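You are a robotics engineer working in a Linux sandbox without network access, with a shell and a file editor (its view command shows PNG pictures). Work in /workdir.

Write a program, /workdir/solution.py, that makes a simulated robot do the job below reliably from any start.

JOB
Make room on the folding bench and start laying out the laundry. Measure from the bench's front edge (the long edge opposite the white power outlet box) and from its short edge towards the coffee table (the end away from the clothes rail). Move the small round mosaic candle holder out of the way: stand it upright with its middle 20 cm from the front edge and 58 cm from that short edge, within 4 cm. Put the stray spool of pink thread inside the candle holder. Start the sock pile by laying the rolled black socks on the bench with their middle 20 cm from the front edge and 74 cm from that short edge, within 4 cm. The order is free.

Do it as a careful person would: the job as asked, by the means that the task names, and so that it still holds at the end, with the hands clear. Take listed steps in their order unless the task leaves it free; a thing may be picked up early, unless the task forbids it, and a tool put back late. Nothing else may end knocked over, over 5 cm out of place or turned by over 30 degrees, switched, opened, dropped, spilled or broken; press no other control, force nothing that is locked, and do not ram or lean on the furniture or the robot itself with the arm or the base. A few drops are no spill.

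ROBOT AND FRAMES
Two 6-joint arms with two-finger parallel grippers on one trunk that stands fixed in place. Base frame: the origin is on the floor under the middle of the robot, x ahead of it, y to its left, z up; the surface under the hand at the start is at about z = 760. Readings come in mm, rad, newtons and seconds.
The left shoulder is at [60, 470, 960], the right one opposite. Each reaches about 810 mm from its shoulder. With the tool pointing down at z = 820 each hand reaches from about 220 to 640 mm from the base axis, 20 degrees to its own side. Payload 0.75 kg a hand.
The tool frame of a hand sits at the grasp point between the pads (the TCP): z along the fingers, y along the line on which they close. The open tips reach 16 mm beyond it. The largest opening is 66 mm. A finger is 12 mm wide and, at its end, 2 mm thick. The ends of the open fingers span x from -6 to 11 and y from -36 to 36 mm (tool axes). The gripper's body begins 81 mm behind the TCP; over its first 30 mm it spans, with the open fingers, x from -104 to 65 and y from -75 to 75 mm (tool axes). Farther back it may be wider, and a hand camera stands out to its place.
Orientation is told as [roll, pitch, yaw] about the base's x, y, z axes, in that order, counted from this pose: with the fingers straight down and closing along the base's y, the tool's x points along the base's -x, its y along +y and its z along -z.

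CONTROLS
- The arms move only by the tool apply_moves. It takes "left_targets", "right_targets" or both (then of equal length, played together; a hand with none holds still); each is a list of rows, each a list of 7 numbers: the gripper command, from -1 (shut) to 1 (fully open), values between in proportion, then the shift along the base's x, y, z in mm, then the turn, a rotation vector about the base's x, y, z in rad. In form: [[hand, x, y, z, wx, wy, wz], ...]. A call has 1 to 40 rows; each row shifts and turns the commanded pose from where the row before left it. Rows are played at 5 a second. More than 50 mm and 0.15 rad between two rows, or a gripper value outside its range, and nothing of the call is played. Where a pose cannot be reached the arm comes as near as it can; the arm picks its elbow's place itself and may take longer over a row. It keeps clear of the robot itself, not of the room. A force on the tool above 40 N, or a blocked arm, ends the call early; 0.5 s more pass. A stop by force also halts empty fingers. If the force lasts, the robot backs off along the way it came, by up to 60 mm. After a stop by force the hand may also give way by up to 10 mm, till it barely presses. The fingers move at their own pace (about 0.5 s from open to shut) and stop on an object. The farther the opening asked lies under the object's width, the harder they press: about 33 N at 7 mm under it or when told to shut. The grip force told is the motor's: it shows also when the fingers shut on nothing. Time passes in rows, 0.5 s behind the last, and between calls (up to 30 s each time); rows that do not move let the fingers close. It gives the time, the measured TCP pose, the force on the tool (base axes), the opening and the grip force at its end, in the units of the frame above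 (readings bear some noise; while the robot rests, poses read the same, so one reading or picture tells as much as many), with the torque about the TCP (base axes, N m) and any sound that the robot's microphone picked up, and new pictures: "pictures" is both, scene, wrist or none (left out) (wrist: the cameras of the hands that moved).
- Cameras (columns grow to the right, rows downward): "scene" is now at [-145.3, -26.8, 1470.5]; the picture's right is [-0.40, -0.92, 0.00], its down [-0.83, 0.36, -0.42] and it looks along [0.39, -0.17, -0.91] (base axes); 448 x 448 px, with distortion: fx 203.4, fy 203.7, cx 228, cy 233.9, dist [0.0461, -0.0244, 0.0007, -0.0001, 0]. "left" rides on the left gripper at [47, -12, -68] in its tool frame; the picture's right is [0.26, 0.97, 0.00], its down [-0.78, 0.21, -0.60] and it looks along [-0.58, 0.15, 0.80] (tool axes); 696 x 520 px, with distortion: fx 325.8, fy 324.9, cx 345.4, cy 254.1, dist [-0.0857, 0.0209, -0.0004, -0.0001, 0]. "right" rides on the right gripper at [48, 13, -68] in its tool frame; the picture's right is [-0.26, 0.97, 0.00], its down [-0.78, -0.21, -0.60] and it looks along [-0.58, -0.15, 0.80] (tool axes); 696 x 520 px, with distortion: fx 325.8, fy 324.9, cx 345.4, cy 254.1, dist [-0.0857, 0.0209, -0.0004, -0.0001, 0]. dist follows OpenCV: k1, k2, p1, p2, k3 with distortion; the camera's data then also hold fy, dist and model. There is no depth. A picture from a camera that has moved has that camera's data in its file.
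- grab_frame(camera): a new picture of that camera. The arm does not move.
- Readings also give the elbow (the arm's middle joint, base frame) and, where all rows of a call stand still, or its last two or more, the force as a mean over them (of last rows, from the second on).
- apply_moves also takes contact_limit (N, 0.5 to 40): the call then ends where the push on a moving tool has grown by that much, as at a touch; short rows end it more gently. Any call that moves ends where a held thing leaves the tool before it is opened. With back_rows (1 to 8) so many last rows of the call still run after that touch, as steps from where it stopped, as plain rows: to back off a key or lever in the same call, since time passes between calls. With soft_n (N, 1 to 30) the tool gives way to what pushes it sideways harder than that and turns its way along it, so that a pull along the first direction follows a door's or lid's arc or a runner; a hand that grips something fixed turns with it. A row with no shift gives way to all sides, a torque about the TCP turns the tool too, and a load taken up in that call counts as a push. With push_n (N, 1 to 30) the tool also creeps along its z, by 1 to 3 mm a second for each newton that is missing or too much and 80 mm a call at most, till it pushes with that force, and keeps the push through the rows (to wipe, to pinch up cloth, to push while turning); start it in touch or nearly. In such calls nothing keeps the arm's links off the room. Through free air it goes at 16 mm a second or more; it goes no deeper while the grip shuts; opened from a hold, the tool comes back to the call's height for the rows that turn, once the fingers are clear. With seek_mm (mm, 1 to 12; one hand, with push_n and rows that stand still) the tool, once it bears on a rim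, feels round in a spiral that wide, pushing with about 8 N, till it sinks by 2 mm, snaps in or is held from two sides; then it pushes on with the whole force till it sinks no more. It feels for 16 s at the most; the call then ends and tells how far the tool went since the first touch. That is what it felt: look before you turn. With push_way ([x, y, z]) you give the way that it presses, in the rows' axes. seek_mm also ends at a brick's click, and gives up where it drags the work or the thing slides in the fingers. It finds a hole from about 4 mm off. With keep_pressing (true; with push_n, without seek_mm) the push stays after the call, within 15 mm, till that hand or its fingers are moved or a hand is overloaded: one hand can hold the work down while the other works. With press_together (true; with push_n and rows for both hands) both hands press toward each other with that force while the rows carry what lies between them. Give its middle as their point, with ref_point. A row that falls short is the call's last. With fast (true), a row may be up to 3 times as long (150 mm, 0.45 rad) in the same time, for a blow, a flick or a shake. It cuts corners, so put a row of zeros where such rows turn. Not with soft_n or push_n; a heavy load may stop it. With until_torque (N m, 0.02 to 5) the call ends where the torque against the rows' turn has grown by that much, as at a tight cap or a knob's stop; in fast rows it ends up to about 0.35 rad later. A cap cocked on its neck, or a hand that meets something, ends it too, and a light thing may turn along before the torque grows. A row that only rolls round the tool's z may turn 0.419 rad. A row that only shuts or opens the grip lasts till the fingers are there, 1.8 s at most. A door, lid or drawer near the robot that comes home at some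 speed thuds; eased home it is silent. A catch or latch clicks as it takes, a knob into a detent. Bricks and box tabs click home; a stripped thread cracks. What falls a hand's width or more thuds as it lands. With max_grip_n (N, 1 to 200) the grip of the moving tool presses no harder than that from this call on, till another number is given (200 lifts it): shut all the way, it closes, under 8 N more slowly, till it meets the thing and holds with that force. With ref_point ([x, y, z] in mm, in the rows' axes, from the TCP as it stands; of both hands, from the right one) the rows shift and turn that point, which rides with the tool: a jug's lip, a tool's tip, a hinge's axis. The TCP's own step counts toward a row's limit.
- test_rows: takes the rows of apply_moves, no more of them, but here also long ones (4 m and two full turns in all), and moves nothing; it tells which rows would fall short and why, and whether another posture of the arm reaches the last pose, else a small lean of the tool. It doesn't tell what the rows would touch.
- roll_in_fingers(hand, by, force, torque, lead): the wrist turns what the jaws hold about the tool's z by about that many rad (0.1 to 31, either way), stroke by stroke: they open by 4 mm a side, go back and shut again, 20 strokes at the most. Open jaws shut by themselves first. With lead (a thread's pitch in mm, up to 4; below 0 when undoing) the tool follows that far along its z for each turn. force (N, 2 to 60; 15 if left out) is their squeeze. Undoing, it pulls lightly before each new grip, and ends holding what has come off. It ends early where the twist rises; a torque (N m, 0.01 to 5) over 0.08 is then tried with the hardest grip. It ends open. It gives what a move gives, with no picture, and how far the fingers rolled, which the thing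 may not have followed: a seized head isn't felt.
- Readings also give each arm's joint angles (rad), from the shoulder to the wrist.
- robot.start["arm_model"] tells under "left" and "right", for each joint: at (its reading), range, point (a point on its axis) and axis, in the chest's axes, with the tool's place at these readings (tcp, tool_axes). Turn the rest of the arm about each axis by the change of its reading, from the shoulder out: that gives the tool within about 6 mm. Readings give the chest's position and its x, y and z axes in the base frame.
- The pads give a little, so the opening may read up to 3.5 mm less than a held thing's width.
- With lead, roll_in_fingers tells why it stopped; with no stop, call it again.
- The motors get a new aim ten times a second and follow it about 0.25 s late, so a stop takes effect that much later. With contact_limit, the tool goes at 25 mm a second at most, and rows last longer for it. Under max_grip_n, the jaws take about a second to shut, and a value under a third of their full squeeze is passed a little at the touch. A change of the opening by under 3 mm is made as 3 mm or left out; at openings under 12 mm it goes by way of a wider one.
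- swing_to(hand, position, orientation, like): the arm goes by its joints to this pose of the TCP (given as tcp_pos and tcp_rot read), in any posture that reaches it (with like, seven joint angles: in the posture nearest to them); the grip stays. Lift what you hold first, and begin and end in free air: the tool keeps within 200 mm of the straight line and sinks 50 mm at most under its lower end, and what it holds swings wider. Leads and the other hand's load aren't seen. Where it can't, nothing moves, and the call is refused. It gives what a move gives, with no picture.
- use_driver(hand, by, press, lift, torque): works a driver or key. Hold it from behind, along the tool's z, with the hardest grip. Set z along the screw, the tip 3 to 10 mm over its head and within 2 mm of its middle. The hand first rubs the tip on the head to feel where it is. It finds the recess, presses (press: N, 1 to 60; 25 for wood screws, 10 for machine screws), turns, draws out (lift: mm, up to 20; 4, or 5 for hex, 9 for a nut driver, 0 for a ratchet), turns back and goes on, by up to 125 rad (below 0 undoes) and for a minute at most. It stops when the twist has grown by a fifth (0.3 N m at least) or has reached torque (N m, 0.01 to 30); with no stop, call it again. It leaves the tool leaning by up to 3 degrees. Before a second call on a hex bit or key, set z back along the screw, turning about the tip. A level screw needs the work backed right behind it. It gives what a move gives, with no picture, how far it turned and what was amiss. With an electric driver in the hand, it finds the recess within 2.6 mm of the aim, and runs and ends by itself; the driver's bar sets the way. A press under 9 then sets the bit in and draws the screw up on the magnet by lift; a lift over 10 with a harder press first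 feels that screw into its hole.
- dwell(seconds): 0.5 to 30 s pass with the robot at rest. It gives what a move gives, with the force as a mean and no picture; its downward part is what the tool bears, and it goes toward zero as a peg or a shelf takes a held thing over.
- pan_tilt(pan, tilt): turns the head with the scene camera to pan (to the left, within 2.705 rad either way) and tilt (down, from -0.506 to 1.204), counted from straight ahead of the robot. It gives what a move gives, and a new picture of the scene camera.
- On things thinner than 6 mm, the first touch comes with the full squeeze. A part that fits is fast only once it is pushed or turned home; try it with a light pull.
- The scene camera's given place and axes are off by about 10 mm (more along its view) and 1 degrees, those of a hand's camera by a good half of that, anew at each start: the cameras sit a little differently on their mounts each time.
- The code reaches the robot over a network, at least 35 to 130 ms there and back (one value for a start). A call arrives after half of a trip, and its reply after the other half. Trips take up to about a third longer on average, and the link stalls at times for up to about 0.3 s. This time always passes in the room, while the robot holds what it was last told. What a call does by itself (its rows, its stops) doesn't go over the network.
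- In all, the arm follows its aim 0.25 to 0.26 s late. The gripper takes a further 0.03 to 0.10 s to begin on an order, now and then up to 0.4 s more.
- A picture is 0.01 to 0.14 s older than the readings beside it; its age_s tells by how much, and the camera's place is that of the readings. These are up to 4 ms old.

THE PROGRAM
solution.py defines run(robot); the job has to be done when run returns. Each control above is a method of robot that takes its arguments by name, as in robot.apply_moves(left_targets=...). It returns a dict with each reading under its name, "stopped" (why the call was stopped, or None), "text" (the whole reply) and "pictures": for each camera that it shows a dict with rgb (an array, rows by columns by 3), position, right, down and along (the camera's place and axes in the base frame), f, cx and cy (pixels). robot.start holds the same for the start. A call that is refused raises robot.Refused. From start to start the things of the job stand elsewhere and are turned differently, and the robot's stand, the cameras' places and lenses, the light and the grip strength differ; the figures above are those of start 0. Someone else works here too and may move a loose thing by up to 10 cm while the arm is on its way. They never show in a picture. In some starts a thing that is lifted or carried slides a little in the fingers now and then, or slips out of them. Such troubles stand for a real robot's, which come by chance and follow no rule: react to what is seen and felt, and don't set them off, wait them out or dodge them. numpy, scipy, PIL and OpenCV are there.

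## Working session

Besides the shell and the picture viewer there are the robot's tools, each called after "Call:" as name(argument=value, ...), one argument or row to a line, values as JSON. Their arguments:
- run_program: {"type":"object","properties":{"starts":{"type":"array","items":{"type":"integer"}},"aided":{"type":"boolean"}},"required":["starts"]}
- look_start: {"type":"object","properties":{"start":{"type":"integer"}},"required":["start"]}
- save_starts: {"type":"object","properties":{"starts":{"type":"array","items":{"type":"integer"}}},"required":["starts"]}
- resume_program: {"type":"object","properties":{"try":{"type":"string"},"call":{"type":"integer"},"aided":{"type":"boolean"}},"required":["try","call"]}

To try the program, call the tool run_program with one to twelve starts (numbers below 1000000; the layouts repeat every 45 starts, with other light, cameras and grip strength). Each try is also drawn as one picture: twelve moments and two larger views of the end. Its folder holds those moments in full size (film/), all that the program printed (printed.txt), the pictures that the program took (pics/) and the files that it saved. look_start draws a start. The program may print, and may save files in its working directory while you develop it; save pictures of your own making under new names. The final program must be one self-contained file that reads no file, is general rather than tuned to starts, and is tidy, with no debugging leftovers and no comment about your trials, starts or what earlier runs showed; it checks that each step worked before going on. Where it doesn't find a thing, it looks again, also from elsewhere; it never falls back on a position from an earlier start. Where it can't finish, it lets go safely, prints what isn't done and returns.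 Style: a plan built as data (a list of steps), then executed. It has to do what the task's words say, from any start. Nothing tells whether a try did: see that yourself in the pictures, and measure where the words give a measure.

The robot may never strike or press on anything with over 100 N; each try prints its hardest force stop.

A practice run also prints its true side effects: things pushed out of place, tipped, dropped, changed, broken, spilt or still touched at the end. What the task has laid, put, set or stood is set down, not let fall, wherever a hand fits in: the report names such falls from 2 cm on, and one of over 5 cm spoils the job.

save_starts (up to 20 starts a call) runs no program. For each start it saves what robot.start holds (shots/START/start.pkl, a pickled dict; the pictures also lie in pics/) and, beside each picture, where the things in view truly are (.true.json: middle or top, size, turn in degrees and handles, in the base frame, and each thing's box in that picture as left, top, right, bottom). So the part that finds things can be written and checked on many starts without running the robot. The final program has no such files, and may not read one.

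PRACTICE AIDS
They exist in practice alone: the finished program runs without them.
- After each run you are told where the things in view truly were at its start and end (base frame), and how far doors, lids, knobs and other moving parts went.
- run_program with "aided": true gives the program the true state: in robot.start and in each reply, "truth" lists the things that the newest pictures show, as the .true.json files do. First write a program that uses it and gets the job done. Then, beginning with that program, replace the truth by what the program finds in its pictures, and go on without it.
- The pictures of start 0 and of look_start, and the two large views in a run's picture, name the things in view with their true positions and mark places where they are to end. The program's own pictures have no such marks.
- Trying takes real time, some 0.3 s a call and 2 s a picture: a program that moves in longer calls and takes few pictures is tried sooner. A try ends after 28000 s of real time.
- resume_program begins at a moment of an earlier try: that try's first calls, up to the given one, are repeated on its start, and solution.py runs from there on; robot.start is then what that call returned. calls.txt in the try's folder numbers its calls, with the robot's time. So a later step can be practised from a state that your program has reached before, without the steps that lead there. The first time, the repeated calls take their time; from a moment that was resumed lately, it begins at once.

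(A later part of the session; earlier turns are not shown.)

```bash
cd /workdir && ls && ls src dev runs | head -120 && wc -l src/*.py
```

```text
dev
pics
runs
shots
solution.py
src
start0
view
dev:
base.py
build.sh
cal.py
ed.py
exp_cal.py
exp_g.py
exp_h.py
geo.py
lag.pkl
lib.py
mkviews.py
mont.py
o.sh
obs.pkl
pics.py
pp.py
rec.py
st.py
summ.py
t1.py
t10.py
t11.py
t12.py
t13.py
t14.py
t15.py
t16.py
t17.py
t18.py
t19.py
t2.py
t20.py
t21.py
t22.py
t23.py
t24.py
t25.py
t26.py
t27.py
t28.py
t29.py
t3.py
t30.py
t31.py
t32.py
t33.py
t34.py
t35.py
t36.py
t37.py
t38.py
t39.py
t4.py
t5.py
t6.py
t7.py
t8.py
t9.py
vw.py

runs:
003_start3
004_start3
005_start0
006_start12
006_start16
006_start2
006_start3
006_start32
006_start5
007_start12
007_start15
007_start16
007_start5
008_start0
008_start12
008_start2
008_start9
009_start0
009_start1
009_start12
009_start14
009_start18
009_start25
009_start3
009_start4
009_start5
009_start6
009_start7
009_start9
010_start0
010_start10
010_start11
010_start12
010_start13
010_start15
010_start17
010_start2
010_start4
010_start6
010_start7
010_start8
011_start17
012_start17
012_start19
012_start20
012_start21
012_start22
012_start23
012_start24
012_start26
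012_start27
012_start28
012_start29
012_start30
013_start23
014_start20
014_start22
014_start23
   49 src/10_head.py
   51 src/20_view.py
   96 src/25_sight.py
  114 src/26_things.py
   92 src/27_bench.py
   74 src/28_fallen.py
  141 src/30_arm.py
   82 src/40_eye.py
   76 src/50_grips.py
  352 src/60_work.py
   38 src/70_plan.py
 1165 total
```

```bash
cd /workdir && cat src/10_head.py src/20_view.py src/25_sight.py src/26_things.py
```

```text
from collections import namedtuple

import cv2
import numpy as np
from scipy import ndimage
from scipy.optimize import least_squares
from scipy.spatial.transform import Rotation
from scipy.stats import siegelslopes

BENCH_Z = 760.0
UP = np.array([0.0, 0.0, 1.0])
UNKNOWN = np.zeros(3)
OPEN = 66.0
TIP = 16.0


class Trouble(Exception):
    """A move or a look did not go as planned."""


def turn(vector):
    return cv2.Rodrigues(np.asarray(vector, float))[0]


def turn_between(start, end):
    return Rotation.from_matrix(end @ start.T).as_rotvec()


def unit(vector):
    return vector / np.linalg.norm(vector, axis=-1, keepdims=True)


def level(heading):
    return np.array([np.cos(heading), np.sin(heading), 0.0])


def heading_of(way):
    return np.arctan2(way[1], way[0])


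def apart(one, other):
    return np.linalg.norm((one - other)[..., :2], axis=-1)


def tool_axes(heading, lean=0.0, roll=0.0):
    """Fingers down, leaning toward the heading, or rolled so that they point to its left."""
    return turn(UP * heading) @ turn([0, -lean, 0]) @ turn([roll, 0, 0]) @ np.diag([-1.0, 1.0, -1.0])


class View:
    """A picture together with the place and axes of the camera that took it."""

    def __init__(self, picture, position=None, axes=None):
        self.rgb = picture["rgb"].astype(np.float32)
        self.lens = np.array([[picture["f"], 0, picture["cx"]],
                              [0, picture.get("fy", picture["f"]), picture["cy"]], [0, 0, 1.0]])
        self.dist = np.array(picture.get("dist", np.zeros(5)), float)
        self.position = np.array(picture["position"]) if position is None else position
        self.axes = np.transpose([picture[k] for k in ("right", "down", "along")]) if axes is None else axes
        self.clear = np.ones(self.rgb.shape[:2], np.uint8)

    def pixels(self, points):
        local = (np.asarray(points) - self.position) @ self.axes
        x, y = np.moveaxis(local[..., :2] / np.maximum(local[..., 2:], 1.0), -1, 0)
        k1, k2, p1, p2, k3 = self.dist
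        r = np.minimum(x * x + y * y, 2.8)
        gain = 1 + r * (k1 + r * (k2 + r * k3))
        bent = np.stack([x * gain + 2 * p1 * x * y + p2 * (r + 2 * x * x),
                         y * gain + 2 * p2 * x * y + p1 * (r + 2 * y * y)], -1)
        return bent * np.diag(self.lens)[:2] + self.lens[:2, 2]

    def rays(self, pixels):
        flat = cv2.undistortPoints(np.array(pixels, float).reshape(-1, 1, 2), self.lens, self.dist)[:, 0]
        return unit(np.c_[flat, np.ones(len(flat))]) @ self.axes.T

    def drop(self, points, height):
        """Where the lines of sight through the points meet a level plane."""
        sight = np.asarray(points) - self.position
        return self.position + sight * (height - self.position[2]) / sight[..., 2:]

    def sample(self, points):
        """The colours at a grid of points, and which of them are in plain sight."""
        where = np.clip(self.pixels(points), -9, 5000).astype(np.float32)
        return (cv2.remap(self.rgb, where, None, cv2.INTER_LINEAR),
                cv2.remap(self.clear, where, None, cv2.INTER_NEAREST) > 0)

    def hide(self, points, margin=0):
        """Marks what lies behind the convex hull of the points as out of sight."""
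        hull = cv2.convexHull(np.clip(self.pixels(points), -4000, 4000).astype(np.int32))
        cv2.fillConvexPoly(self.clear, hull, 0)
        cv2.polylines(self.clear, [hull], True, 0, 2 * margin + 1)


def grid(centre, half, cell):
    """A level square of points; rows run along y and columns along x."""
    steps = np.arange(-half, half + cell / 2, cell)
    x, y = np.meshgrid(steps, steps)
    return centre + np.stack([x, y, 0 * x], -1)


def finger_corners(side, width, back):
    """The corners of one finger's cross section, this far behind its tip, in tool axes."""
    near, far = 8.7 + 0.203 * back, -1.3 - 0.363 * back
    inner, outer = side * (width / 2 + 0.102 * back), side * (width / 2 + 1.7 + 0.437 * back)
    return np.array([[x, y, TIP - back] for x, y in ((near, outer), (near, inner), (far, inner), (far, outer))])


def locate_camera(view, width):
    """Corrects a hand camera's pose, given in tool axes, by the outline of the open fingers."""
    points, ways = [], []
    for side in (-1, 1):
        tip, middle, root = (finger_corners(side, width, back) for back in (0, 28, 40))
        for start, end in ((middle[0], tip[0]), (tip[1], tip[2]), (tip[2], root[2])):
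            points += list(np.linspace(start, end, 12)[1:-1])
            ways += [-side * unit(end - start)] * 10
    points, ways = np.array(points) - view.position, np.array(ways)
    grey = ndimage.gaussian_filter(view.rgb.mean(2), 1) + 8

    def outline(shift, twist=(0, 0, 0)):
        here, ahead = (view.pixels(view.position + (p - shift[..., None, :]) @ turn(twist))
                       for p in (points, points + ways))
        return here, unit(ahead - here)[..., ::-1] * [1, -1]

    def shade(pixels):
        return ndimage.map_coordinates(grey, [pixels[..., 1], pixels[..., 0]], order=1, mode="nearest")

    def misfit(error, edges, outward):
        gaps = ((outline(error[:3], error[3:] / 100)[0] - edges) * outward).sum(1)
        return np.r_[gaps / 0.3, error[3:]]

    shifts = np.stack(np.meshgrid(*[np.arange(-20, 20.1, 1.25)] * 3), -1).reshape(-1, 3)
    here, outward = outline(shifts)
    contrast = np.clip(np.log(shade(here + 5 * outward) / shade(here - 5 * outward)), -0.6, 0.6)
    error = np.r_[shifts[contrast.mean(1).argmax()], 0, 0, 0]
    for span in (10, 4):
        here, outward = outline(error[:3], error[3:] / 100)
        across = here[:, None] + outward[:, None] * np.arange(-span, span, 0.2)[:, None]
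        edges = across[range(len(here)), ndimage.gaussian_filter1d(shade(across), 4, order=1).argmax(1)]
        fit = least_squares(misfit, error, args=(edges, outward), loss="soft_l1")
        error = fit.x
    if np.mean(np.abs(fit.fun) < 2.5) < 0.75:
        return None
    return view.position + error[:3], turn(error[3:] / 100) @ view.axes


def darkness(rgb):
    return -np.log(np.minimum(rgb.max(-1), 70) + 14)


def paleness(rgb):
    return np.sqrt(np.maximum(rgb[..., 2] - 0.4 * rgb[..., 0], 0) + 6) / 3


def ring_candidates(view, shade, centre, half, radius):
    """Places in a level plane where the shade falls off all round a disc of about this radius."""
    points = grid(centre, half + 1.3 * radius, 1.25)
    rgb, clear = view.sample(points)
    slope = np.array([ndimage.gaussian_filter(shade(rgb), 1.2, order=order) for order in ((1, 0), (0, 1))])
    slope *= ndimage.binary_erosion(clear, iterations=2) / (np.hypot(*slope) + 0.03)
    offsets = np.mgrid[-24:25, -24:25] * 1.25
    distance = np.hypot(*offsets) + 1e-6
    score = 0
    for size in radius * np.array([0.8, 0.9, 1.0, 1.1, 1.2]):
        band = np.exp(-(distance - size) ** 2)
        kernels = -offsets / distance * band / band.sum()
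        score = np.maximum(score, sum(cv2.filter2D(s, -1, k) for s, k in zip(slope, kernels)))
    peaks = (score == ndimage.maximum_filter(score, 7)) & (score > 0.28)
    return points[peaks][np.argsort(-score[peaks])[:8]]


def ring_points(centre, radii, count=72):
    angles = np.arange(count) * 2 * np.pi / count
    return centre + np.c_[np.cos(angles), np.sin(angles), 0 * angles][:, None] * np.asarray(radii)[:, None]


def fit_ring(view, shade, centre, radius):
    """Fits a level circle to an edge; gives its centre, its radius and the share of it that shows."""
    picks = np.random.default_rng(0).integers(0, 1000, (120, 3))
    share = 0.0
    for span in (0.36, 0.14):
        points = ring_points(centre, radius * np.linspace(1 - span, 1 + span, 81))
        rgb, clear = view.sample(points)
        pixel = np.linalg.norm(centre - view.position) / view.lens[0, 0]
        slope = ndimage.gaussian_filter1d(shade(rgb), 32 * pixel / (span * radius), order=1, mode="nearest")
        edges = points[range(len(points)), slope.argmin(1), :2][clear.all(1)] - centre[:2]
        if len(edges) < 20:
            return centre, radius, 0.0
        terms, squares = np.c_[2 * edges, np.ones(len(edges))], (edges ** 2).sum(1)
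        trials = (np.linalg.pinv(terms[picks % len(edges)]) @ squares[picks % len(edges), None])[..., 0]
        fits = np.abs(trials @ terms.T - squares) / (2 * radius) < 0.02 * radius + 0.5 * pixel
        good = fits[fits.sum(1).argmax()]
        x, y, rest = np.linalg.lstsq(terms[good], squares[good], rcond=None)[0]
        centre, radius, share = centre + [x, y, 0], np.sqrt(max(rest + x * x + y * y, 1)), good.sum() / len(points)
    return centre, radius, share


HOLDER, SPOOL, SOCKS = "candle holder", "thread spool", "rolled socks"
SOCKS_SIZE = np.array([85.0, 61.0, 46.0])
RADIUS = {HOLDER: 39.0, SPOOL: 14.1, SOCKS: SOCKS_SIZE[0] / 2}
HEIGHT = {HOLDER: 68.0, SPOOL: 41.0, SOCKS: SOCKS_SIZE[2]}
BALL_RADIUS, MOUTH_OFFSET, MOUTH_RADIUS = 37.5, 32.0, 18.7
THREAD_RADIUS, THREAD_LENGTH = 11.2, 26.0


def is_mouth(view, centre, radius):
    """The holder's mouth is black within, and ringed by speckled glass."""
    inside, seen_inside = view.sample(ring_points(centre, radius * np.linspace(0.5, 0.9, 6)))
    around, seen_around = view.sample(ring_points(centre, radius * np.linspace(1.15, 1.6, 6)))
    if min(seen_inside.mean(), seen_around.mean()) < 0.4:
        return False
    black = np.percentile(inside[seen_inside].mean(-1), 20)
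    dull, usual, bright = np.percentile(around[seen_around].mean(-1), [15, 35, 85])
    return black < 0.4 * dull and usual > 14 and bright > 1.3 * dull


def is_pink(rgb):
    red, green, blue = np.moveaxis(rgb, -1, 0) + 4
    return (red > 1.55 * green) & (blue > 0.74 * green) & (red > 35)


def is_flange(view, centre, radius):
    """The spool's top is an even pale disc with a hole, over pink thread wherever the side shows."""
    disc, seen = view.sample(ring_points(centre, radius * np.linspace(0.45, 0.75, 5)))
    hole, _ = view.sample(ring_points(centre, radius * np.array([0.0, 0.1]), 8))
    if seen.mean() < 0.6:
        return False
    red, _, blue = np.median(disc[seen], 0)
    dull, bright = np.percentile(disc[seen][:, 1], [20, 80])
    if blue < max(20, 0.58 * red) or bright > 2 * dull or hole[..., 1].min() > 0.88 * dull:
        return False
    sight = unit(view.position - centre)
    flank = centre + 0.85 * radius * unit(sight * [1, 1, 0]) - np.outer(np.linspace(14, 36, 12), UP)
    thread, seen = view.sample(flank[None])
    return sight[2] > 0.95 or not seen.all() or is_pink(thread).any()


RINGS = {HOLDER: (darkness, is_mouth, MOUTH_RADIUS), SPOOL: (paleness, is_flange, RADIUS[SPOOL])}


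def find_top(view, name, near, half, bench):
    """The centre of an upright holder's or spool's round top, how large it seems and the share that shows."""
    shade, confirm, radius = RINGS[name]
    found = []
    for guess in ring_candidates(view, shade, np.r_[near[:2], BENCH_Z + HEIGHT[name]], half, radius):
        distance = np.linalg.norm(guess - view.position)
        if bench.holds(guess) and distance < 420:
            centre, size, share = fit_ring(view, shade, guess, radius)
            if share > (0.42 if distance < 150 else 0.62) and 0.8 < size / radius < 1.25 and confirm(view, centre, size):
                found.append((centre, size / radius, share))
    return max(found, key=lambda top: top[2], default=None)


def shows_spool(view, mouth):
    """Whether the holder's mouth shows pink thread, or the dark dot in the middle of the spool's top."""
    points = grid(mouth, 24, 0.5)
    rgb = ndimage.gaussian_filter(view.sample(points)[0], (2, 2, 0))
    shade, ring = rgb[..., 1] + 15, np.abs(np.hypot(*np.mgrid[-12:13, -12:13]) - 11) < 1
    dots = ndimage.percentile_filter(shade, 25, footprint=ring) > 1.28 * shade
    return dots[apart(points, mouth) < 14].any() or is_pink(2 * rgb[apart(points, mouth) < 17]).mean() > 0.08


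def woodiness(view, rgb):
    """Above zero on wood, lit or shaded, and below zero on black and grey things."""
    wood = np.percentile(view.rgb[::8, ::8, 0] - view.rgb[::8, ::8, 2], 85)
    return rgb[..., 0] - rgb[..., 2] - 0.33 * wood


def speckle(view, centre):
    """How unevenly bright a patch is: cloth has about 0.01 and mosaic over 0.06."""
    rgb, clear = view.sample(grid(centre, 14, 1))
    shade = np.log(np.where(clear, rgb.mean(-1), np.median(rgb)) + 10)
    return np.std(ndimage.gaussian_filter(shade, 1.5) - ndimage.gaussian_filter(shade, 4))


def socks_gaps(pose, lines):
    """How far each line of sight, given as a row of points, passes from socks at x, y and heading."""
    local = (lines - [pose[0], pose[1], BENCH_Z + SOCKS_SIZE[2] / 2]) @ turn(UP * pose[2])
    return 30 * (np.linalg.norm(2 * local / SOCKS_SIZE, 2.5, axis=-1).min(1) - 1)


def outline(view, centre, bench):
    """The points at which the dark around a centre first gives way to the bench's wood."""
    points = ring_points(centre, np.arange(10, 75, 0.5), 60)
    rgb, clear = view.sample(points)
    clear &= bench.holds(view.drop(points, BENCH_Z))
    wood = ndimage.gaussian_filter1d(woodiness(view, rgb), 2, mode="nearest") > 0
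    first = range(len(points)), (wood | ~clear).argmax(1)
    return points[first][wood[first] & clear[first]]


def find_socks(view, near, half, bench):
    """The middle and the long axis of an evenly dark lump with the outline of the rolled socks."""
    points = grid(np.r_[near[:2], BENCH_Z + SOCKS_SIZE[2] / 2], half + 50, 2.5)
    rgb, clear = view.sample(points)
    dark = (ndimage.gaussian_filter(woodiness(view, rgb), 1) < 0) & clear & bench.holds(points, -20)
    depth = ndimage.gaussian_filter(2.5 * ndimage.distance_transform_edt(dark), 1.5)
    best, most = None, 30
    for guess in points[(depth == ndimage.maximum_filter(depth, 5)) & (depth > 18) & (depth < 42)]:
        edges = outline(view, guess, bench)
        if len(edges) <= most or speckle(view, guess) > 0.05:
            continue
        lines = np.stack([view.drop(edges, BENCH_Z + height) for height in np.linspace(0, SOCKS_SIZE[2], 31)], 1)
        fit = min((least_squares(socks_gaps, np.r_[guess[:2], heading], args=(lines,), loss="cauchy", f_scale=2,
                                 x_scale=[1, 1, 0.03]) for heading in (0, 1, 2)), key=lambda fit: fit.cost)
        count = np.sum(np.abs(fit.fun) < 2.5)
        if count > max(most, 0.78 * len(edges)):
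            best, most = (np.r_[fit.x[:2], guess[2]], level(fit.x[2])), count
    return best
```

```bash
cd /workdir && cat src/27_bench.py src/28_fallen.py src/30_arm.py
```

```text
class Bench:
    """The bench's top, counted from the corner of its front edge and its coffee table end.

    The robot works at the front edge, and seen from there the coffee table end is the right one.
    """

    SIZE = np.array([1830.0, 950.0])

    def __init__(self, x, y, heading, length=SIZE[0], depth=SIZE[1]):
        self.corner = np.array([x, y, BENCH_Z])
        self.ways = np.array([level(heading), level(heading - np.pi / 2)])
        self.size = np.array([length, depth])

    def point(self, from_end, from_front):
        return self.corner + np.stack([from_end, from_front], -1) @ self.ways

    def measure(self, points):
        return (points - self.corner) @ self.ways.T

    def holds(self, points, margin=0.0):
        measures = self.measure(points)
        return ((measures > margin) & (measures < self.size - margin)).all(-1)

    def edges(self):
        """The ends and the outward normal of the front, back, near short and far short edge."""
        (along, across), (length, depth) = self.ways, self.ways * self.size[:, None]
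        a, b, c, d = self.corner, self.corner + length, self.corner + depth, self.corner + length + depth
        return [(a, b, -across), (c, d, across), (a, c, -along), (b, d, along)]


def rough_bench(views):
    """The corner and heading of the bench-sized rectangle that best covers and outlines the yellow wood."""
    cell = 12.0
    length, depth = (Bench.SIZE / cell).round().astype(int)
    steps = np.arange(-2400, 2400, cell)
    samples = [view.sample(grid(UP * BENCH_Z, 2400, cell)[:-1, :-1]) for view in views]
    count = sum(clear.astype(float) for _, clear in samples)
    wood = sum((rgb[..., 1] - rgb[..., 2]) * clear for rgb, clear in samples) / np.where(count, count, np.nan)
    lit = 0.7 * np.nanpercentile(wood, 97)
    best = (-np.inf,)
    for heading in np.radians(np.arange(0, 180, 1.0)):
        points = Bench(0, 0, heading).point(*np.meshgrid(steps, steps[steps > 0]))
        plan = cv2.remap(wood, ((points[..., :2] + 2400) / cell).astype(np.float32), None, cv2.INTER_LINEAR,
                         borderValue=np.nan)
        rise = [np.nan_to_num(np.clip(np.roll(plan, -2, axis) - np.roll(plan, 2, axis), -10, 10)) for axis in (0, 1)]
        long, short = np.cumsum(rise[0], 1), np.cumsum(rise[1], 0)
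        long, short = long[:, length:] - long[:, :-length], short[depth:] - short[:-depth]
        area = cv2.boxFilter(1.0 * (plan > lit), -1, (length, depth), anchor=(0, 0), normalize=False)
        score = (long[:-depth] - ndimage.minimum_filter1d(long, 11, 0)[depth:] + short[:, :-length]
                 - ndimage.minimum_filter1d(short, 25, 1)[:, length:] + 0.5 * area[:-depth, :-length])
        best = max(best, (score.max(), *points[np.unravel_index(score.argmax(), score.shape)][:2], heading))
    return np.array(best[1:])


def edge_rays(view, start, end, outward, span):
    """Lines of sight, in camera axes, to where the wood ends near an expected edge."""
    points = np.linspace(start, end, 62)[1:-1, None] + outward * np.arange(-span, span, 0.5)[:, None]
    rgb, clear = view.sample(points)
    slope = ndimage.gaussian_filter1d(rgb[..., 1] - 0.6 * rgb[..., 2], 5, order=1, mode="nearest")
    steepest = slope.argmin(1)
    good = clear.all(1) & (slope.min(1) < -0.15) & (rgb[..., 1] - rgb[..., 2] > 6).all(1)
    return unit(points[range(len(points)), steepest][good] - view.position) @ view.axes


def find_bench(pictures):
    """Fits the bench and the head camera's seat on its mount to the edges in several pictures."""
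    given = [View(picture) for picture in pictures]
    spread = np.array([8, 8, 12, 0.012, 0.012, 0.012, 1e3, 1e3, 1, 30, 30])
    expected = np.r_[np.zeros(6), rough_bench(given), Bench.SIZE]

    def seats(guess):
        return [(view.position + view.axes @ guess[:3], view.axes @ turn(guess[3:6])) for view in given]

    def misfit(guess, sights):
        edges = Bench(*guess[6:]).edges()
        gaps = [rays @ axes.T @ unit(np.cross(start - position, end - position)) / 0.002
                for (position, axes), seen in zip(seats(guess), sights) for (start, end, _), rays in zip(edges, seen)]
        return np.concatenate([0.3 * np.arcsinh(gap) for gap in gaps] + [(guess - expected) / spread])

    guess = expected
    for span in (60, 25, 15):
        sights = [[edge_rays(View(picture, *seat), *edge, span) for edge in Bench(*guess[6:]).edges()]
                  for picture, seat in zip(pictures, seats(guess))]
        fit = least_squares(misfit, guess, args=(sights,), x_scale=spread)
        guess = fit.x
    front, _, end, _ = np.sum([[len(rays) for rays in seen] for seen in sights], 0)
    print("bench", guess, front, end, np.mean(np.abs(fit.fun) < 0.4))  #DBG
    if min(front, end) < 40 or np.mean(np.abs(fit.fun) < 0.4) < 0.85:
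        return None
    return Bench(*guess[6:])




def find_ball(view, near, half, bench):
    """The centre and axis of a holder that may have tipped, found by its many-coloured glass."""
    points = grid(np.r_[near[:2], BENCH_Z + BALL_RADIUS], half, 2)
    rgb, clear = view.sample(points)
    fine, coarse = (ndimage.gaussian_filter(np.diff(np.log(rgb + 15)), (blur, blur, 0)) for blur in (1, 2.2))
    motley = np.minimum(np.linalg.norm(fine - coarse, axis=-1) / 0.03, 1)
    motley *= ndimage.binary_erosion(clear & bench.holds(view.drop(points, BENCH_Z), -15), iterations=2)
    motley *= ~ndimage.binary_dilation(ndimage.binary_erosion(is_pink(rgb), iterations=3), iterations=6)
    disc = np.hypot(*np.mgrid[-19:20, -19:20]) < 19.5
    cover = cv2.filter2D(motley, -1, disc / disc.sum()) * (unit(view.position - points)[..., 2] > 0.6)
    return fit_mouth(view, points.reshape(-1, 3)[cover.argmax()]) if cover.max() > 0.7 else None


def largest_patch(points, mask):
    labels, _ = ndimage.label(ndimage.binary_opening(mask, iterations=3))
    return points[labels == 1 + np.bincount(labels.ravel(), minlength=2)[1:].argmax()]


def fit_hull(view, patch, model, starts, spread):
    """The pose, near one of the starts, in which a model's points seem to span just what a patch spans."""
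    ways = np.array([level(heading) for heading in np.arange(24) * np.pi / 12]).T

    def misfit(pose, start):
        gaps = (view.drop(model(*pose), patch[0, 2]) @ ways).max(0) - (patch @ ways).max(0)
        return np.r_[gaps, (pose - start) / spread]

    if len(patch) == 0:
        return None
    fit = min((least_squares(misfit, start, args=(np.array(start),), loss="soft_l1", x_scale=spread, max_nfev=30)
               for start in starts), key=lambda fit: fit.cost)
    print("hull", fit.x, np.sort(np.abs(fit.fun[:24]))[[12, 20, 23]], fit.fun[:24].mean().round(2), fit.fun[24:])  #DBG
    return fit.x if np.sqrt(np.mean(fit.fun ** 2)) < 1.3 else None


def fit_mouth(view, ball):
    """Refines a holder's centre and gives its axis by the black oval of its mouth, where that shows."""
    def rim(x, y, tilt, heading):
        spin = turn(tilt * level(heading + np.pi / 2))
        return [x, y, ball[2]] + ring_points(MOUTH_OFFSET * UP, [MOUTH_RADIUS])[:, 0] @ spin.T

    points = grid(ball, 60, 0.7)
    rgb, clear = view.sample(points)
    shade = ndimage.gaussian_filter(rgb.mean(-1), 1.2)
    darkest, usual = np.percentile(shade[clear & (apart(points, ball) < 42)], [1, 50])
    black = clear & (shade < 0.7 * darkest + 0.3 * usual)
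    starts = [(*ball[:2], 1.0, heading) for heading in range(6)]
    pose = fit_hull(view, largest_patch(points, black), rim, starts, [6, 6, 2, 9])
    if pose is None:
        return ball, UNKNOWN
    centre = np.r_[pose[:2], ball[2]]
    return centre, unit(rim(*pose).mean(0) - centre)


def find_thread(view, near, half, bench):
    """The centre and axis of a spool that may lie on its side, found by its pink thread."""
    def ends(x, y, z, heading):
        axis = level(heading)
        side = unit(np.cross(axis, view.position - [x, y, z]))
        angles = np.linspace(-1.5, 1.5, 21)[:, None]
        arc = [x, y, z] + THREAD_RADIUS * (np.sin(angles) * side + np.cos(angles) * np.cross(side, axis))
        return np.vstack([arc - axis * THREAD_LENGTH / 2, arc + axis * THREAD_LENGTH / 2])

    points = grid(np.r_[near[:2], BENCH_Z + RADIUS[SPOOL]], half, 1)
    rgb, clear = view.sample(points)
    pink = largest_patch(points, is_pink(cv2.blur(rgb, (3, 3))) & clear & bench.holds(points))
    if len(pink) < 300:
        return None
    pose = fit_hull(view, pink, ends, [(*pink.mean(0), heading) for heading in range(3)], [9, 9, 5, 9])
    return (pink.mean(0), UNKNOWN) if pose is None else (pose[:3], level(pose[3]))


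FALLEN = {HOLDER: find_ball, SPOOL: find_thread}
def hand_balls(place, axes):
    """The hand's bulk, as a row of ever larger balls behind each finger."""
    back = np.linspace(-TIP, 110, 10)
    return place - np.outer(back, axes[:, 2]) + np.array([-35, 35])[:, None, None] * axes[:, 1], 13 + 0.38 * back


class Arm:
    """One arm, steered by its joint readings and what is known of their offsets."""

    JOINTS = [0, 1, 3, 4, 5, 6]
    SPAN, HAND_LENGTH, ELBOW_CRANK = 606.0, 200.0, 0.2
    DECK_EDGE = np.array([175.0, 825.0])

    def __init__(self, robot, side):
        self.robot, self.side = robot, side
        model = robot.start["arm_model"][side]
        chest = np.array(robot.start["chest position"])
        self.points = np.array(model["point"])[self.JOINTS] + chest
        self.axes = unit(np.array(model["axis"])[self.JOINTS])
        self.zero = np.array(model["at"])[self.JOINTS]
        self.limits = np.array(model["range"])[self.JOINTS]
        self.zero_place = np.array(model["tcp"]) + chest
        self.zero_axes = Rotation.from_matrix(np.transpose(model["tool_axes"])).as_matrix()
        self.shoulder = self.points[1]
        self.offsets, self.lead = np.zeros(6), np.zeros(6)
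        self.opening = OPEN
        self.read(robot.start)

    def read(self, reply):
        self.joints = np.array(reply[self.side + "_joint angles"])[self.JOINTS]
        self.width = reply[self.side + "_width"]
        self.force = np.array(reply[self.side + "_wrist_force"])  #DBG

    def chain(self, joints):
        """The tool's place, its axes and the Jacobian at these joint angles."""
        rotation, shift = np.eye(3), np.zeros(3)
        points, axes = [], []
        for point, axis, angle in zip(self.points, self.axes, joints - self.zero):
            points.append(rotation @ point + shift)
            axes.append(rotation @ axis)
            rotation = rotation @ turn(axis * angle)
            shift = points[-1] - rotation @ point
        place = rotation @ self.zero_place + shift
        jacobian = np.vstack([np.cross(axes, place - np.array(points)).T, np.transpose(axes)])
        return place, rotation @ self.zero_axes, jacobian

    def pose(self):
        return self.chain(self.joints + self.offsets)[:2]

    def solve(self, place, axes, joints):
        """The joint readings for a pose, nearest to the given ones."""
        weight = np.array([1, 1, 1, 200, 200, 200.0])
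        for _ in range(40):
            at, now, jacobian = self.chain(joints + self.offsets)
            miss = np.r_[place - at, turn_between(now, axes)] * weight
            if np.linalg.norm(miss) < 0.1:
                return joints
            jacobian = jacobian * weight[:, None]
            change = np.linalg.solve(jacobian.T @ jacobian + 30 * np.eye(6), jacobian.T @ miss)
            joints = joints + change * min(1, 0.3 / np.abs(change).max())
        raise Trouble("a place is out of reach")

    def deck_gap(self, place, axes):
        """How far the hand keeps from the deck that the arms stand on."""
        centres, radii = hand_balls(place, axes)
        return np.min(np.linalg.norm(np.maximum(centres[..., ::2] - self.DECK_EDGE, 0), axis=-1) - radii)

    def strain(self, place, axes):
        """How awkward a pose is: a stretched elbow makes friction read as force, and a straight wrist spins."""
        way = place - self.HAND_LENGTH * axes[:, 2] - self.shoulder
        if np.linalg.norm(way) > self.SPAN:
            return np.inf
        waist, rise, fold = heading_of(way), np.arcsin(unit(way)[2]), np.arccos(np.linalg.norm(way) / self.SPAN)
        forearm = turn(UP * waist) @ turn([0, fold - rise, 0])
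        twist, bend, roll = Rotation.from_matrix(forearm.T @ axes @ tool_axes(0, np.pi / 2).T).as_euler("XYX")
        elbow = 2 * fold + self.ELBOW_CRANK
        joints = np.array([waist, np.pi / 2 - rise - fold - self.ELBOW_CRANK, elbow, twist, bend, roll])
        room = np.minimum(joints - self.limits[:, 0], self.limits[:, 1] - joints).min()
        shortfalls = [(1.3 - elbow) / 0.2, (0.65 - bend) / 0.2, (0.2 - room) / 0.06,
                      (24 - self.deck_gap(place, axes)) / 5]
        return np.sum(np.maximum(shortfalls, 0) ** 2) + (twist / 1.5) ** 4 + (roll / 2) ** 2

    def give(self, place):
        """The slack that friction takes up in each joint, and the sag; both grow with the reach."""
        reach = apart(place, self.shoulder) / 1000
        slack = np.array([2.2, 7.2 + 26.5 * reach, 6.5, 1.8, 3.0, 2.6]) / 1000
        return slack, np.array([0, 0.1 * reach, 0, 0, 0, 0])

    def move(self, place, axes, opening=None, step=30.0, touching=False):
        """Goes straight to a pose, with each joint's command leading it by its slack."""
        start, start_axes = self.pose()
        shift, twist = place - start, turn_between(start_axes, axes)
        count = int(max(np.linalg.norm(shift) / step, np.linalg.norm(twist) / 0.11)) + 1
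        slack, sag = self.give(start)
        was, joints, lead, rows = self.joints, self.joints, np.clip(self.lead, -slack, slack), []
        before = self.chain(joints + self.lead - sag)
        for part in np.arange(1, count + 1) / count:
            aim = self.solve(start + shift * part, turn(twist * part) @ start_axes, joints)
            slack, sag = self.give(start + shift * part)
            joints, lead = aim, np.where(np.abs(aim - joints) * count > 0.002, np.sign(aim - joints) * slack, lead)
            after = self.chain(joints + lead - sag)
            row = np.r_[after[0] - before[0], turn_between(before[1], after[1])]
            pieces = int(max(np.linalg.norm(row[:3]) / 48, np.linalg.norm(row[3:]) / 0.145)) + 1
            rows += [row / pieces] * pieces
            before = after
        self.play(rows + [np.zeros(6)], opening)
        self.lead = joints + lead - self.joints
        print("   move", place.round(), (self.pose()[0] - place).round(1), turn_between(axes, self.pose()[1]).round(3), "q", self.joints, "F", self.force, "w", self.width)  #DBG
        if not touching:
            self.lead = np.where(np.abs(self.joints - was) > 0.004, lead, np.clip(self.lead, -slack, slack))

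    def play(self, rows, opening, **options):
        self.opening = self.opening if opening is None else opening
        grip = float(np.clip(2 * self.opening / OPEN - 1, -1, 1))
        for first in range(0, len(rows), 40):
            targets = [[grip, *map(float, row)] for row in rows[first:first + 40]]
            reply = self.robot.apply_moves(**{self.side + "_targets": targets}, **options)
            self.read(reply)
            if reply["stopped"] or "out of reach" in reply["text"]:
                self.lead = np.zeros(6)
                raise Trouble(reply["stopped"] or "the arm fell short of a place")

    def jaws(self, opening, rows=3, **options):
        self.play([np.zeros(6)] * rows, opening, **options)

    def lower(self, place, axes, heights):
        """Steps down through heights over a place till something bears the hand; gives the height reached."""
        reached, touching = self.pose()[0][2] - place[2], False
        for height in heights:
            if height < reached - 1.5:
                self.move(place + height * UP, axes, step=8, touching=touching)
                reached = self.pose()[0][2] - place[2]
                if touching and reached - height > 3.5 + np.clip(0.4 * reached, 0, 4):
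                    self.move(*self.pose(), touching=True)
                    break
                touching = True
        return reached

    def shift(self, way, step):
        place, axes = self.pose()
        self.move(place + way, axes, step=step)
```

```bash
cd /workdir && cat src/40_eye.py src/50_grips.py src/70_plan.py
```

```text
class Eye:
    """A hand camera. Its sightings of round tops and of the bench's edge also tell how the joints read wrong."""

    SPREAD = np.radians([1.5, 0.6, 0.8, 3.0, 2.0, 2.5])

    def __init__(self, arm, bench):
        self.arm, self.bench = arm, bench
        view = View(arm.robot.start["pictures"][arm.side])
        self.mount = (view.position - arm.zero_place) @ arm.zero_axes, arm.zero_axes.T @ view.axes
        self.marks, self.latest, self.sightings, self.edge_sightings = [], {}, [], []

    def picture(self):
        return self.arm.robot.grab_frame(camera=self.arm.side)["pictures"][self.arm.side]

    def find_mount(self, pictures):
        blend = dict(pictures[0], rgb=np.mean([picture["rgb"] for picture in pictures], 0))
        mount = locate_camera(View(blend, *self.mount), self.arm.width)
        self.mount = mount or self.mount
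        return mount is not None

    def seat(self, joints):
        place, axes, _ = self.arm.chain(joints)
        return place + axes @ self.mount[0], axes @ self.mount[1]

    def view(self, picture):
        view = View(picture, *self.seat(self.arm.joints + self.arm.offsets))
        place, axes = self.arm.pose()
        for side in (-1, 1):
            view.hide(place + np.vstack([finger_corners(side, self.arm.width, back) for back in (0, 70)]) @ axes.T, 2)
        return view

    def adjust(self, marks, sightings):
        """Fits the joints' offsets and the places of the sighted tops to all that has been seen."""
        def misfit(guess):
            gaps = [guess[:6] / self.SPREAD]
            for mark, joints, seen in sightings:
                position, axes = self.seat(joints + guess[:6])
                expected = (np.r_[guess[6:].reshape(-1, 2)[mark], marks[mark][2]] - position) @ axes
                distance = np.linalg.norm(seen)
                gaps.append(np.cross(expected, seen / distance) / (0.3 + distance / 250))
                gaps.append([np.arcsinh((np.linalg.norm(expected) - distance) / (distance / 105) ** 2)])
            for joints, rays in self.edge_sightings:
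                position, axes = self.seat(joints + guess[:6])
                normal = unit(np.cross(self.bench.corner - position, self.bench.ways[0]))
                gaps.append(np.arcsinh(rays @ axes.T @ normal / 0.012))
            return np.concatenate(gaps)

        guess = np.r_[self.arm.offsets, np.ravel([mark[:2] for mark in marks])]
        return least_squares(misfit, guess, x_scale=np.r_[self.SPREAD, [10] * 2 * len(marks)], max_nfev=8)

    def note_edge(self, view):
        """Takes in the stretch of the bench's front edge that a view shows."""
        along, across = self.bench.measure(view.position)
        rays = edge_rays(view, self.bench.point(along - 100, 0), self.bench.point(along + 350, 0),
                         -self.bench.ways[1], 20 if self.edge_sightings else 45)
        if across < 20 or len(rays) < 16:
            return
        along, across = self.bench.measure(view.drop(view.position + rays @ view.axes.T, BENCH_Z)).T
        rays = rays[np.abs(np.polyval(siegelslopes(across, along)[:2], along) - across) < 1.5]
        if len(rays) >= 16:
            self.edge_sightings = self.edge_sightings[-7:] + [(self.arm.joints, rays[[1, -2]])]
            self.arm.offsets = self.adjust(self.marks, self.sightings).x[:6]
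            print("edge", len(rays), np.median(across).round(1), np.degrees(self.arm.offsets))  #DBG

    def note_top(self, name, seen):
        """Takes in a sighting of a round top, given in camera axes, and tells where that top is."""
        height = BENCH_Z + HEIGHT[name]
        position, axes = self.seat(self.arm.joints + self.arm.offsets)
        moved = self.marks + [np.r_[(position + axes @ seen)[:2], height]], len(self.marks), 9.0
        options = [moved] + ([(self.marks, self.latest[name], 0.0)] if name in self.latest else [])
        fits = [(self.adjust(marks, self.sightings + [(mark, self.arm.joints, seen)]), marks, mark, doubt)
                for marks, mark, doubt in options]
        fit, marks, mark, _ = min(fits, key=lambda option: option[0].cost + option[3])
        self.sightings = self.sightings[-24:] + [(mark, self.arm.joints, seen)]
        self.marks = [np.r_[spot, old[2]] for spot, old in zip(fit.x[6:].reshape(-1, 2), marks)]
        self.latest[name], self.arm.offsets = mark, fit.x[:6]
        position, axes = self.seat(self.arm.joints + self.arm.offsets)
        sight = axes @ seen
        print("note", name, mark, [round(f[0].cost, 1) for f in fits], np.degrees(fit.x[:6]), position + sight)  #DBG
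        return position + sight * (height - position[2]) / sight[2]


RELEASE_SLANT = 0.65
PAD_MIDDLE = 3.5
SPOOL_BITE = 5.0
CARRY_HEIGHT = 28.0

Handling = namedtuple("Handling", "squeeze least_width release_width")
HANDLING = {HOLDER: Handling(200, 1.2, 10.0), SPOOL: Handling(200, 15.0, 44.0), SOCKS: Handling(14, 8.0, OPEN)}


def wall_grip(mouth, azimuth, side, slant):
    """The holder is wider than the jaws, so they pinch its sloping wall with one finger in the mouth.

    The more the fingers slant, the less deep they fit in, and the closer to the wall the inner one must keep.
    """
    axes = tool_axes(azimuth + side * np.pi / 2, roll=-side * slant)
    depth, aside = 26 - 17 * slant, 8 * slant - 4.5
    return mouth + 20.5 * level(azimuth) - UP + axes @ [-PAD_MIDDLE, -side * aside, depth - TIP], axes


def tip_grip(point, heading, lean, bite=0.0):
    """The pose that has a point between the fingers, this far behind their ends."""
    axes = tool_axes(heading, lean)
    return point - axes @ [PAD_MIDDLE, 0, TIP - bite], axes


def hook_path(centre, axis):
    """The way of a hook that dips in over the upper lip of the tipped holder and rolls it upright."""
    tilt, outward = np.arccos(axis[2]), level(heading_of(axis))
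    rolled = np.linspace(0, tilt - 0.12, 5)[:, None]
    lip = tilt - rolled - np.arctan2(MOUTH_RADIUS, MOUTH_OFFSET)
    path = centre + 9 * outward + BALL_RADIUS * ((np.sin(lip) - rolled) * outward + np.cos(lip) * UP)
    return [path[0] + 10 * outward + 50 * UP, path[0] + 6 * outward, *path[1:]]


def carried(pose, start, end, angle):
    """The hand's pose once what it holds has gone from start to end and turned about the vertical."""
    spin = turn(UP * angle)
    return end + spin @ (pose[0] - start), spin @ pose[1]


def crowding(pose, others):
    """A cost for how deep the hand would be in the other things."""
    centres, radii = hand_balls(*pose)
    cost = 0.0
    for name, place in others.items():
        gaps = np.linalg.norm(centres - np.r_[place[:2], BENCH_Z + HEIGHT[name] / 2], axis=-1) - radii - RADIUS[name]
        cost += np.clip(-gaps.min(), 0, 25)
    return cost


def free_spot(name, goal, leeway, others):
    """The place close to a goal that leaves room between a thing and the others."""
    spots = grid(goal, leeway, 4).reshape(-1, 3)
    gaps = np.full(len(spots), 25.0)
    for other, place in others.items():
        gaps = np.minimum(gaps, apart(spots, place) - RADIUS[name] - RADIUS[other])
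    if gaps.max() < 4:
        raise Trouble(f"the place for the {name} is taken")
    return spots[np.argmax(gaps - 0.3 * apart(spots, goal))]


def route(name, start, end, others):
    """A point on the way and a lift that take a load round the other things, or else over them."""
    vias = grid((start + end) / 2, 160, 16).reshape(-1, 3)
    paths = np.concatenate([np.linspace(start, vias, 25), np.linspace(vias, end, 25)])
    lifts = np.full(len(vias), CARRY_HEIGHT)
    costs = apart(start, vias) + apart(vias, end) + 0.01 * apart(vias, (start + end) / 2)
    for other, place in others.items():
        gaps = apart(paths, place) - RADIUS[name] - RADIUS[other]
        blocked = gaps.min(0) < min(14, gaps[0, 0] - 1, gaps[-1, 0] - 1)
        lifts = np.maximum(lifts, blocked * (HEIGHT[other] + 20))
        costs += 4 * np.clip(35 - gaps.min(0), 0, 21)
    best = np.argmin(costs + 5 * lifts)
    return vias[best], lifts[best]




Step = namedtuple("Step", "words act check arguments attempts needs")

CLEAR = Step("take the hands away", Worker.clear_hands, Worker.hands_are_clear, (), 2, None)
MEASURE = Step("measure the bench", Worker.measure_bench, Worker.bench_is_measured, (), 3, None)
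CALIBRATE = Step("calibrate the hand camera", Worker.seat_camera, Worker.camera_is_seated, (), 2, MEASURE)
SURVEY = Step("see all three things", Worker.survey, Worker.all_are_seen, (), 1, CALIBRATE)
JOB = [
    Step("stand the candle holder in its place", Worker.stand_holder, Worker.is_at, (HOLDER, 580, 200), 4, CALIBRATE),
    Step("put the spool into the candle holder", Worker.put_spool, Worker.spool_is_in, (), 4, CALIBRATE),
    Step("lay the socks in their place", Worker.lay_socks, Worker.is_at, (SOCKS, 740, 200), 4, CALIBRATE),
]
# A step whose check holds is passed over, so the second round only mends what is undone or was disturbed.
PLAN = [CLEAR, MEASURE, CALIBRATE, SURVEY, *JOB, *JOB, CLEAR]


def carry_out(worker, step):
    """Does a step over till its check holds, and tells whether it does."""
    for attempt in range(step.attempts + 1):
        try:
            worker.let_go()
            if step.check(worker, *step.arguments):
                return True
            if attempt < step.attempts:
                print("STEP", step.words)  #DBG
                step.act(worker, *step.arguments)
        except (Trouble, worker.robot.Refused) as trouble:
            print(f"While trying to {step.words}: {trouble}")
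    return False


def run(robot):
    worker, done = Worker(robot), {}
    for step in PLAN:
        done[step] = (step.needs is None or done[step.needs]) and carry_out(worker, step)
    undone = [step.words for step in done if not done[step]]
    print("Not done: " + "; ".join(undone) if undone else "All done.")
```

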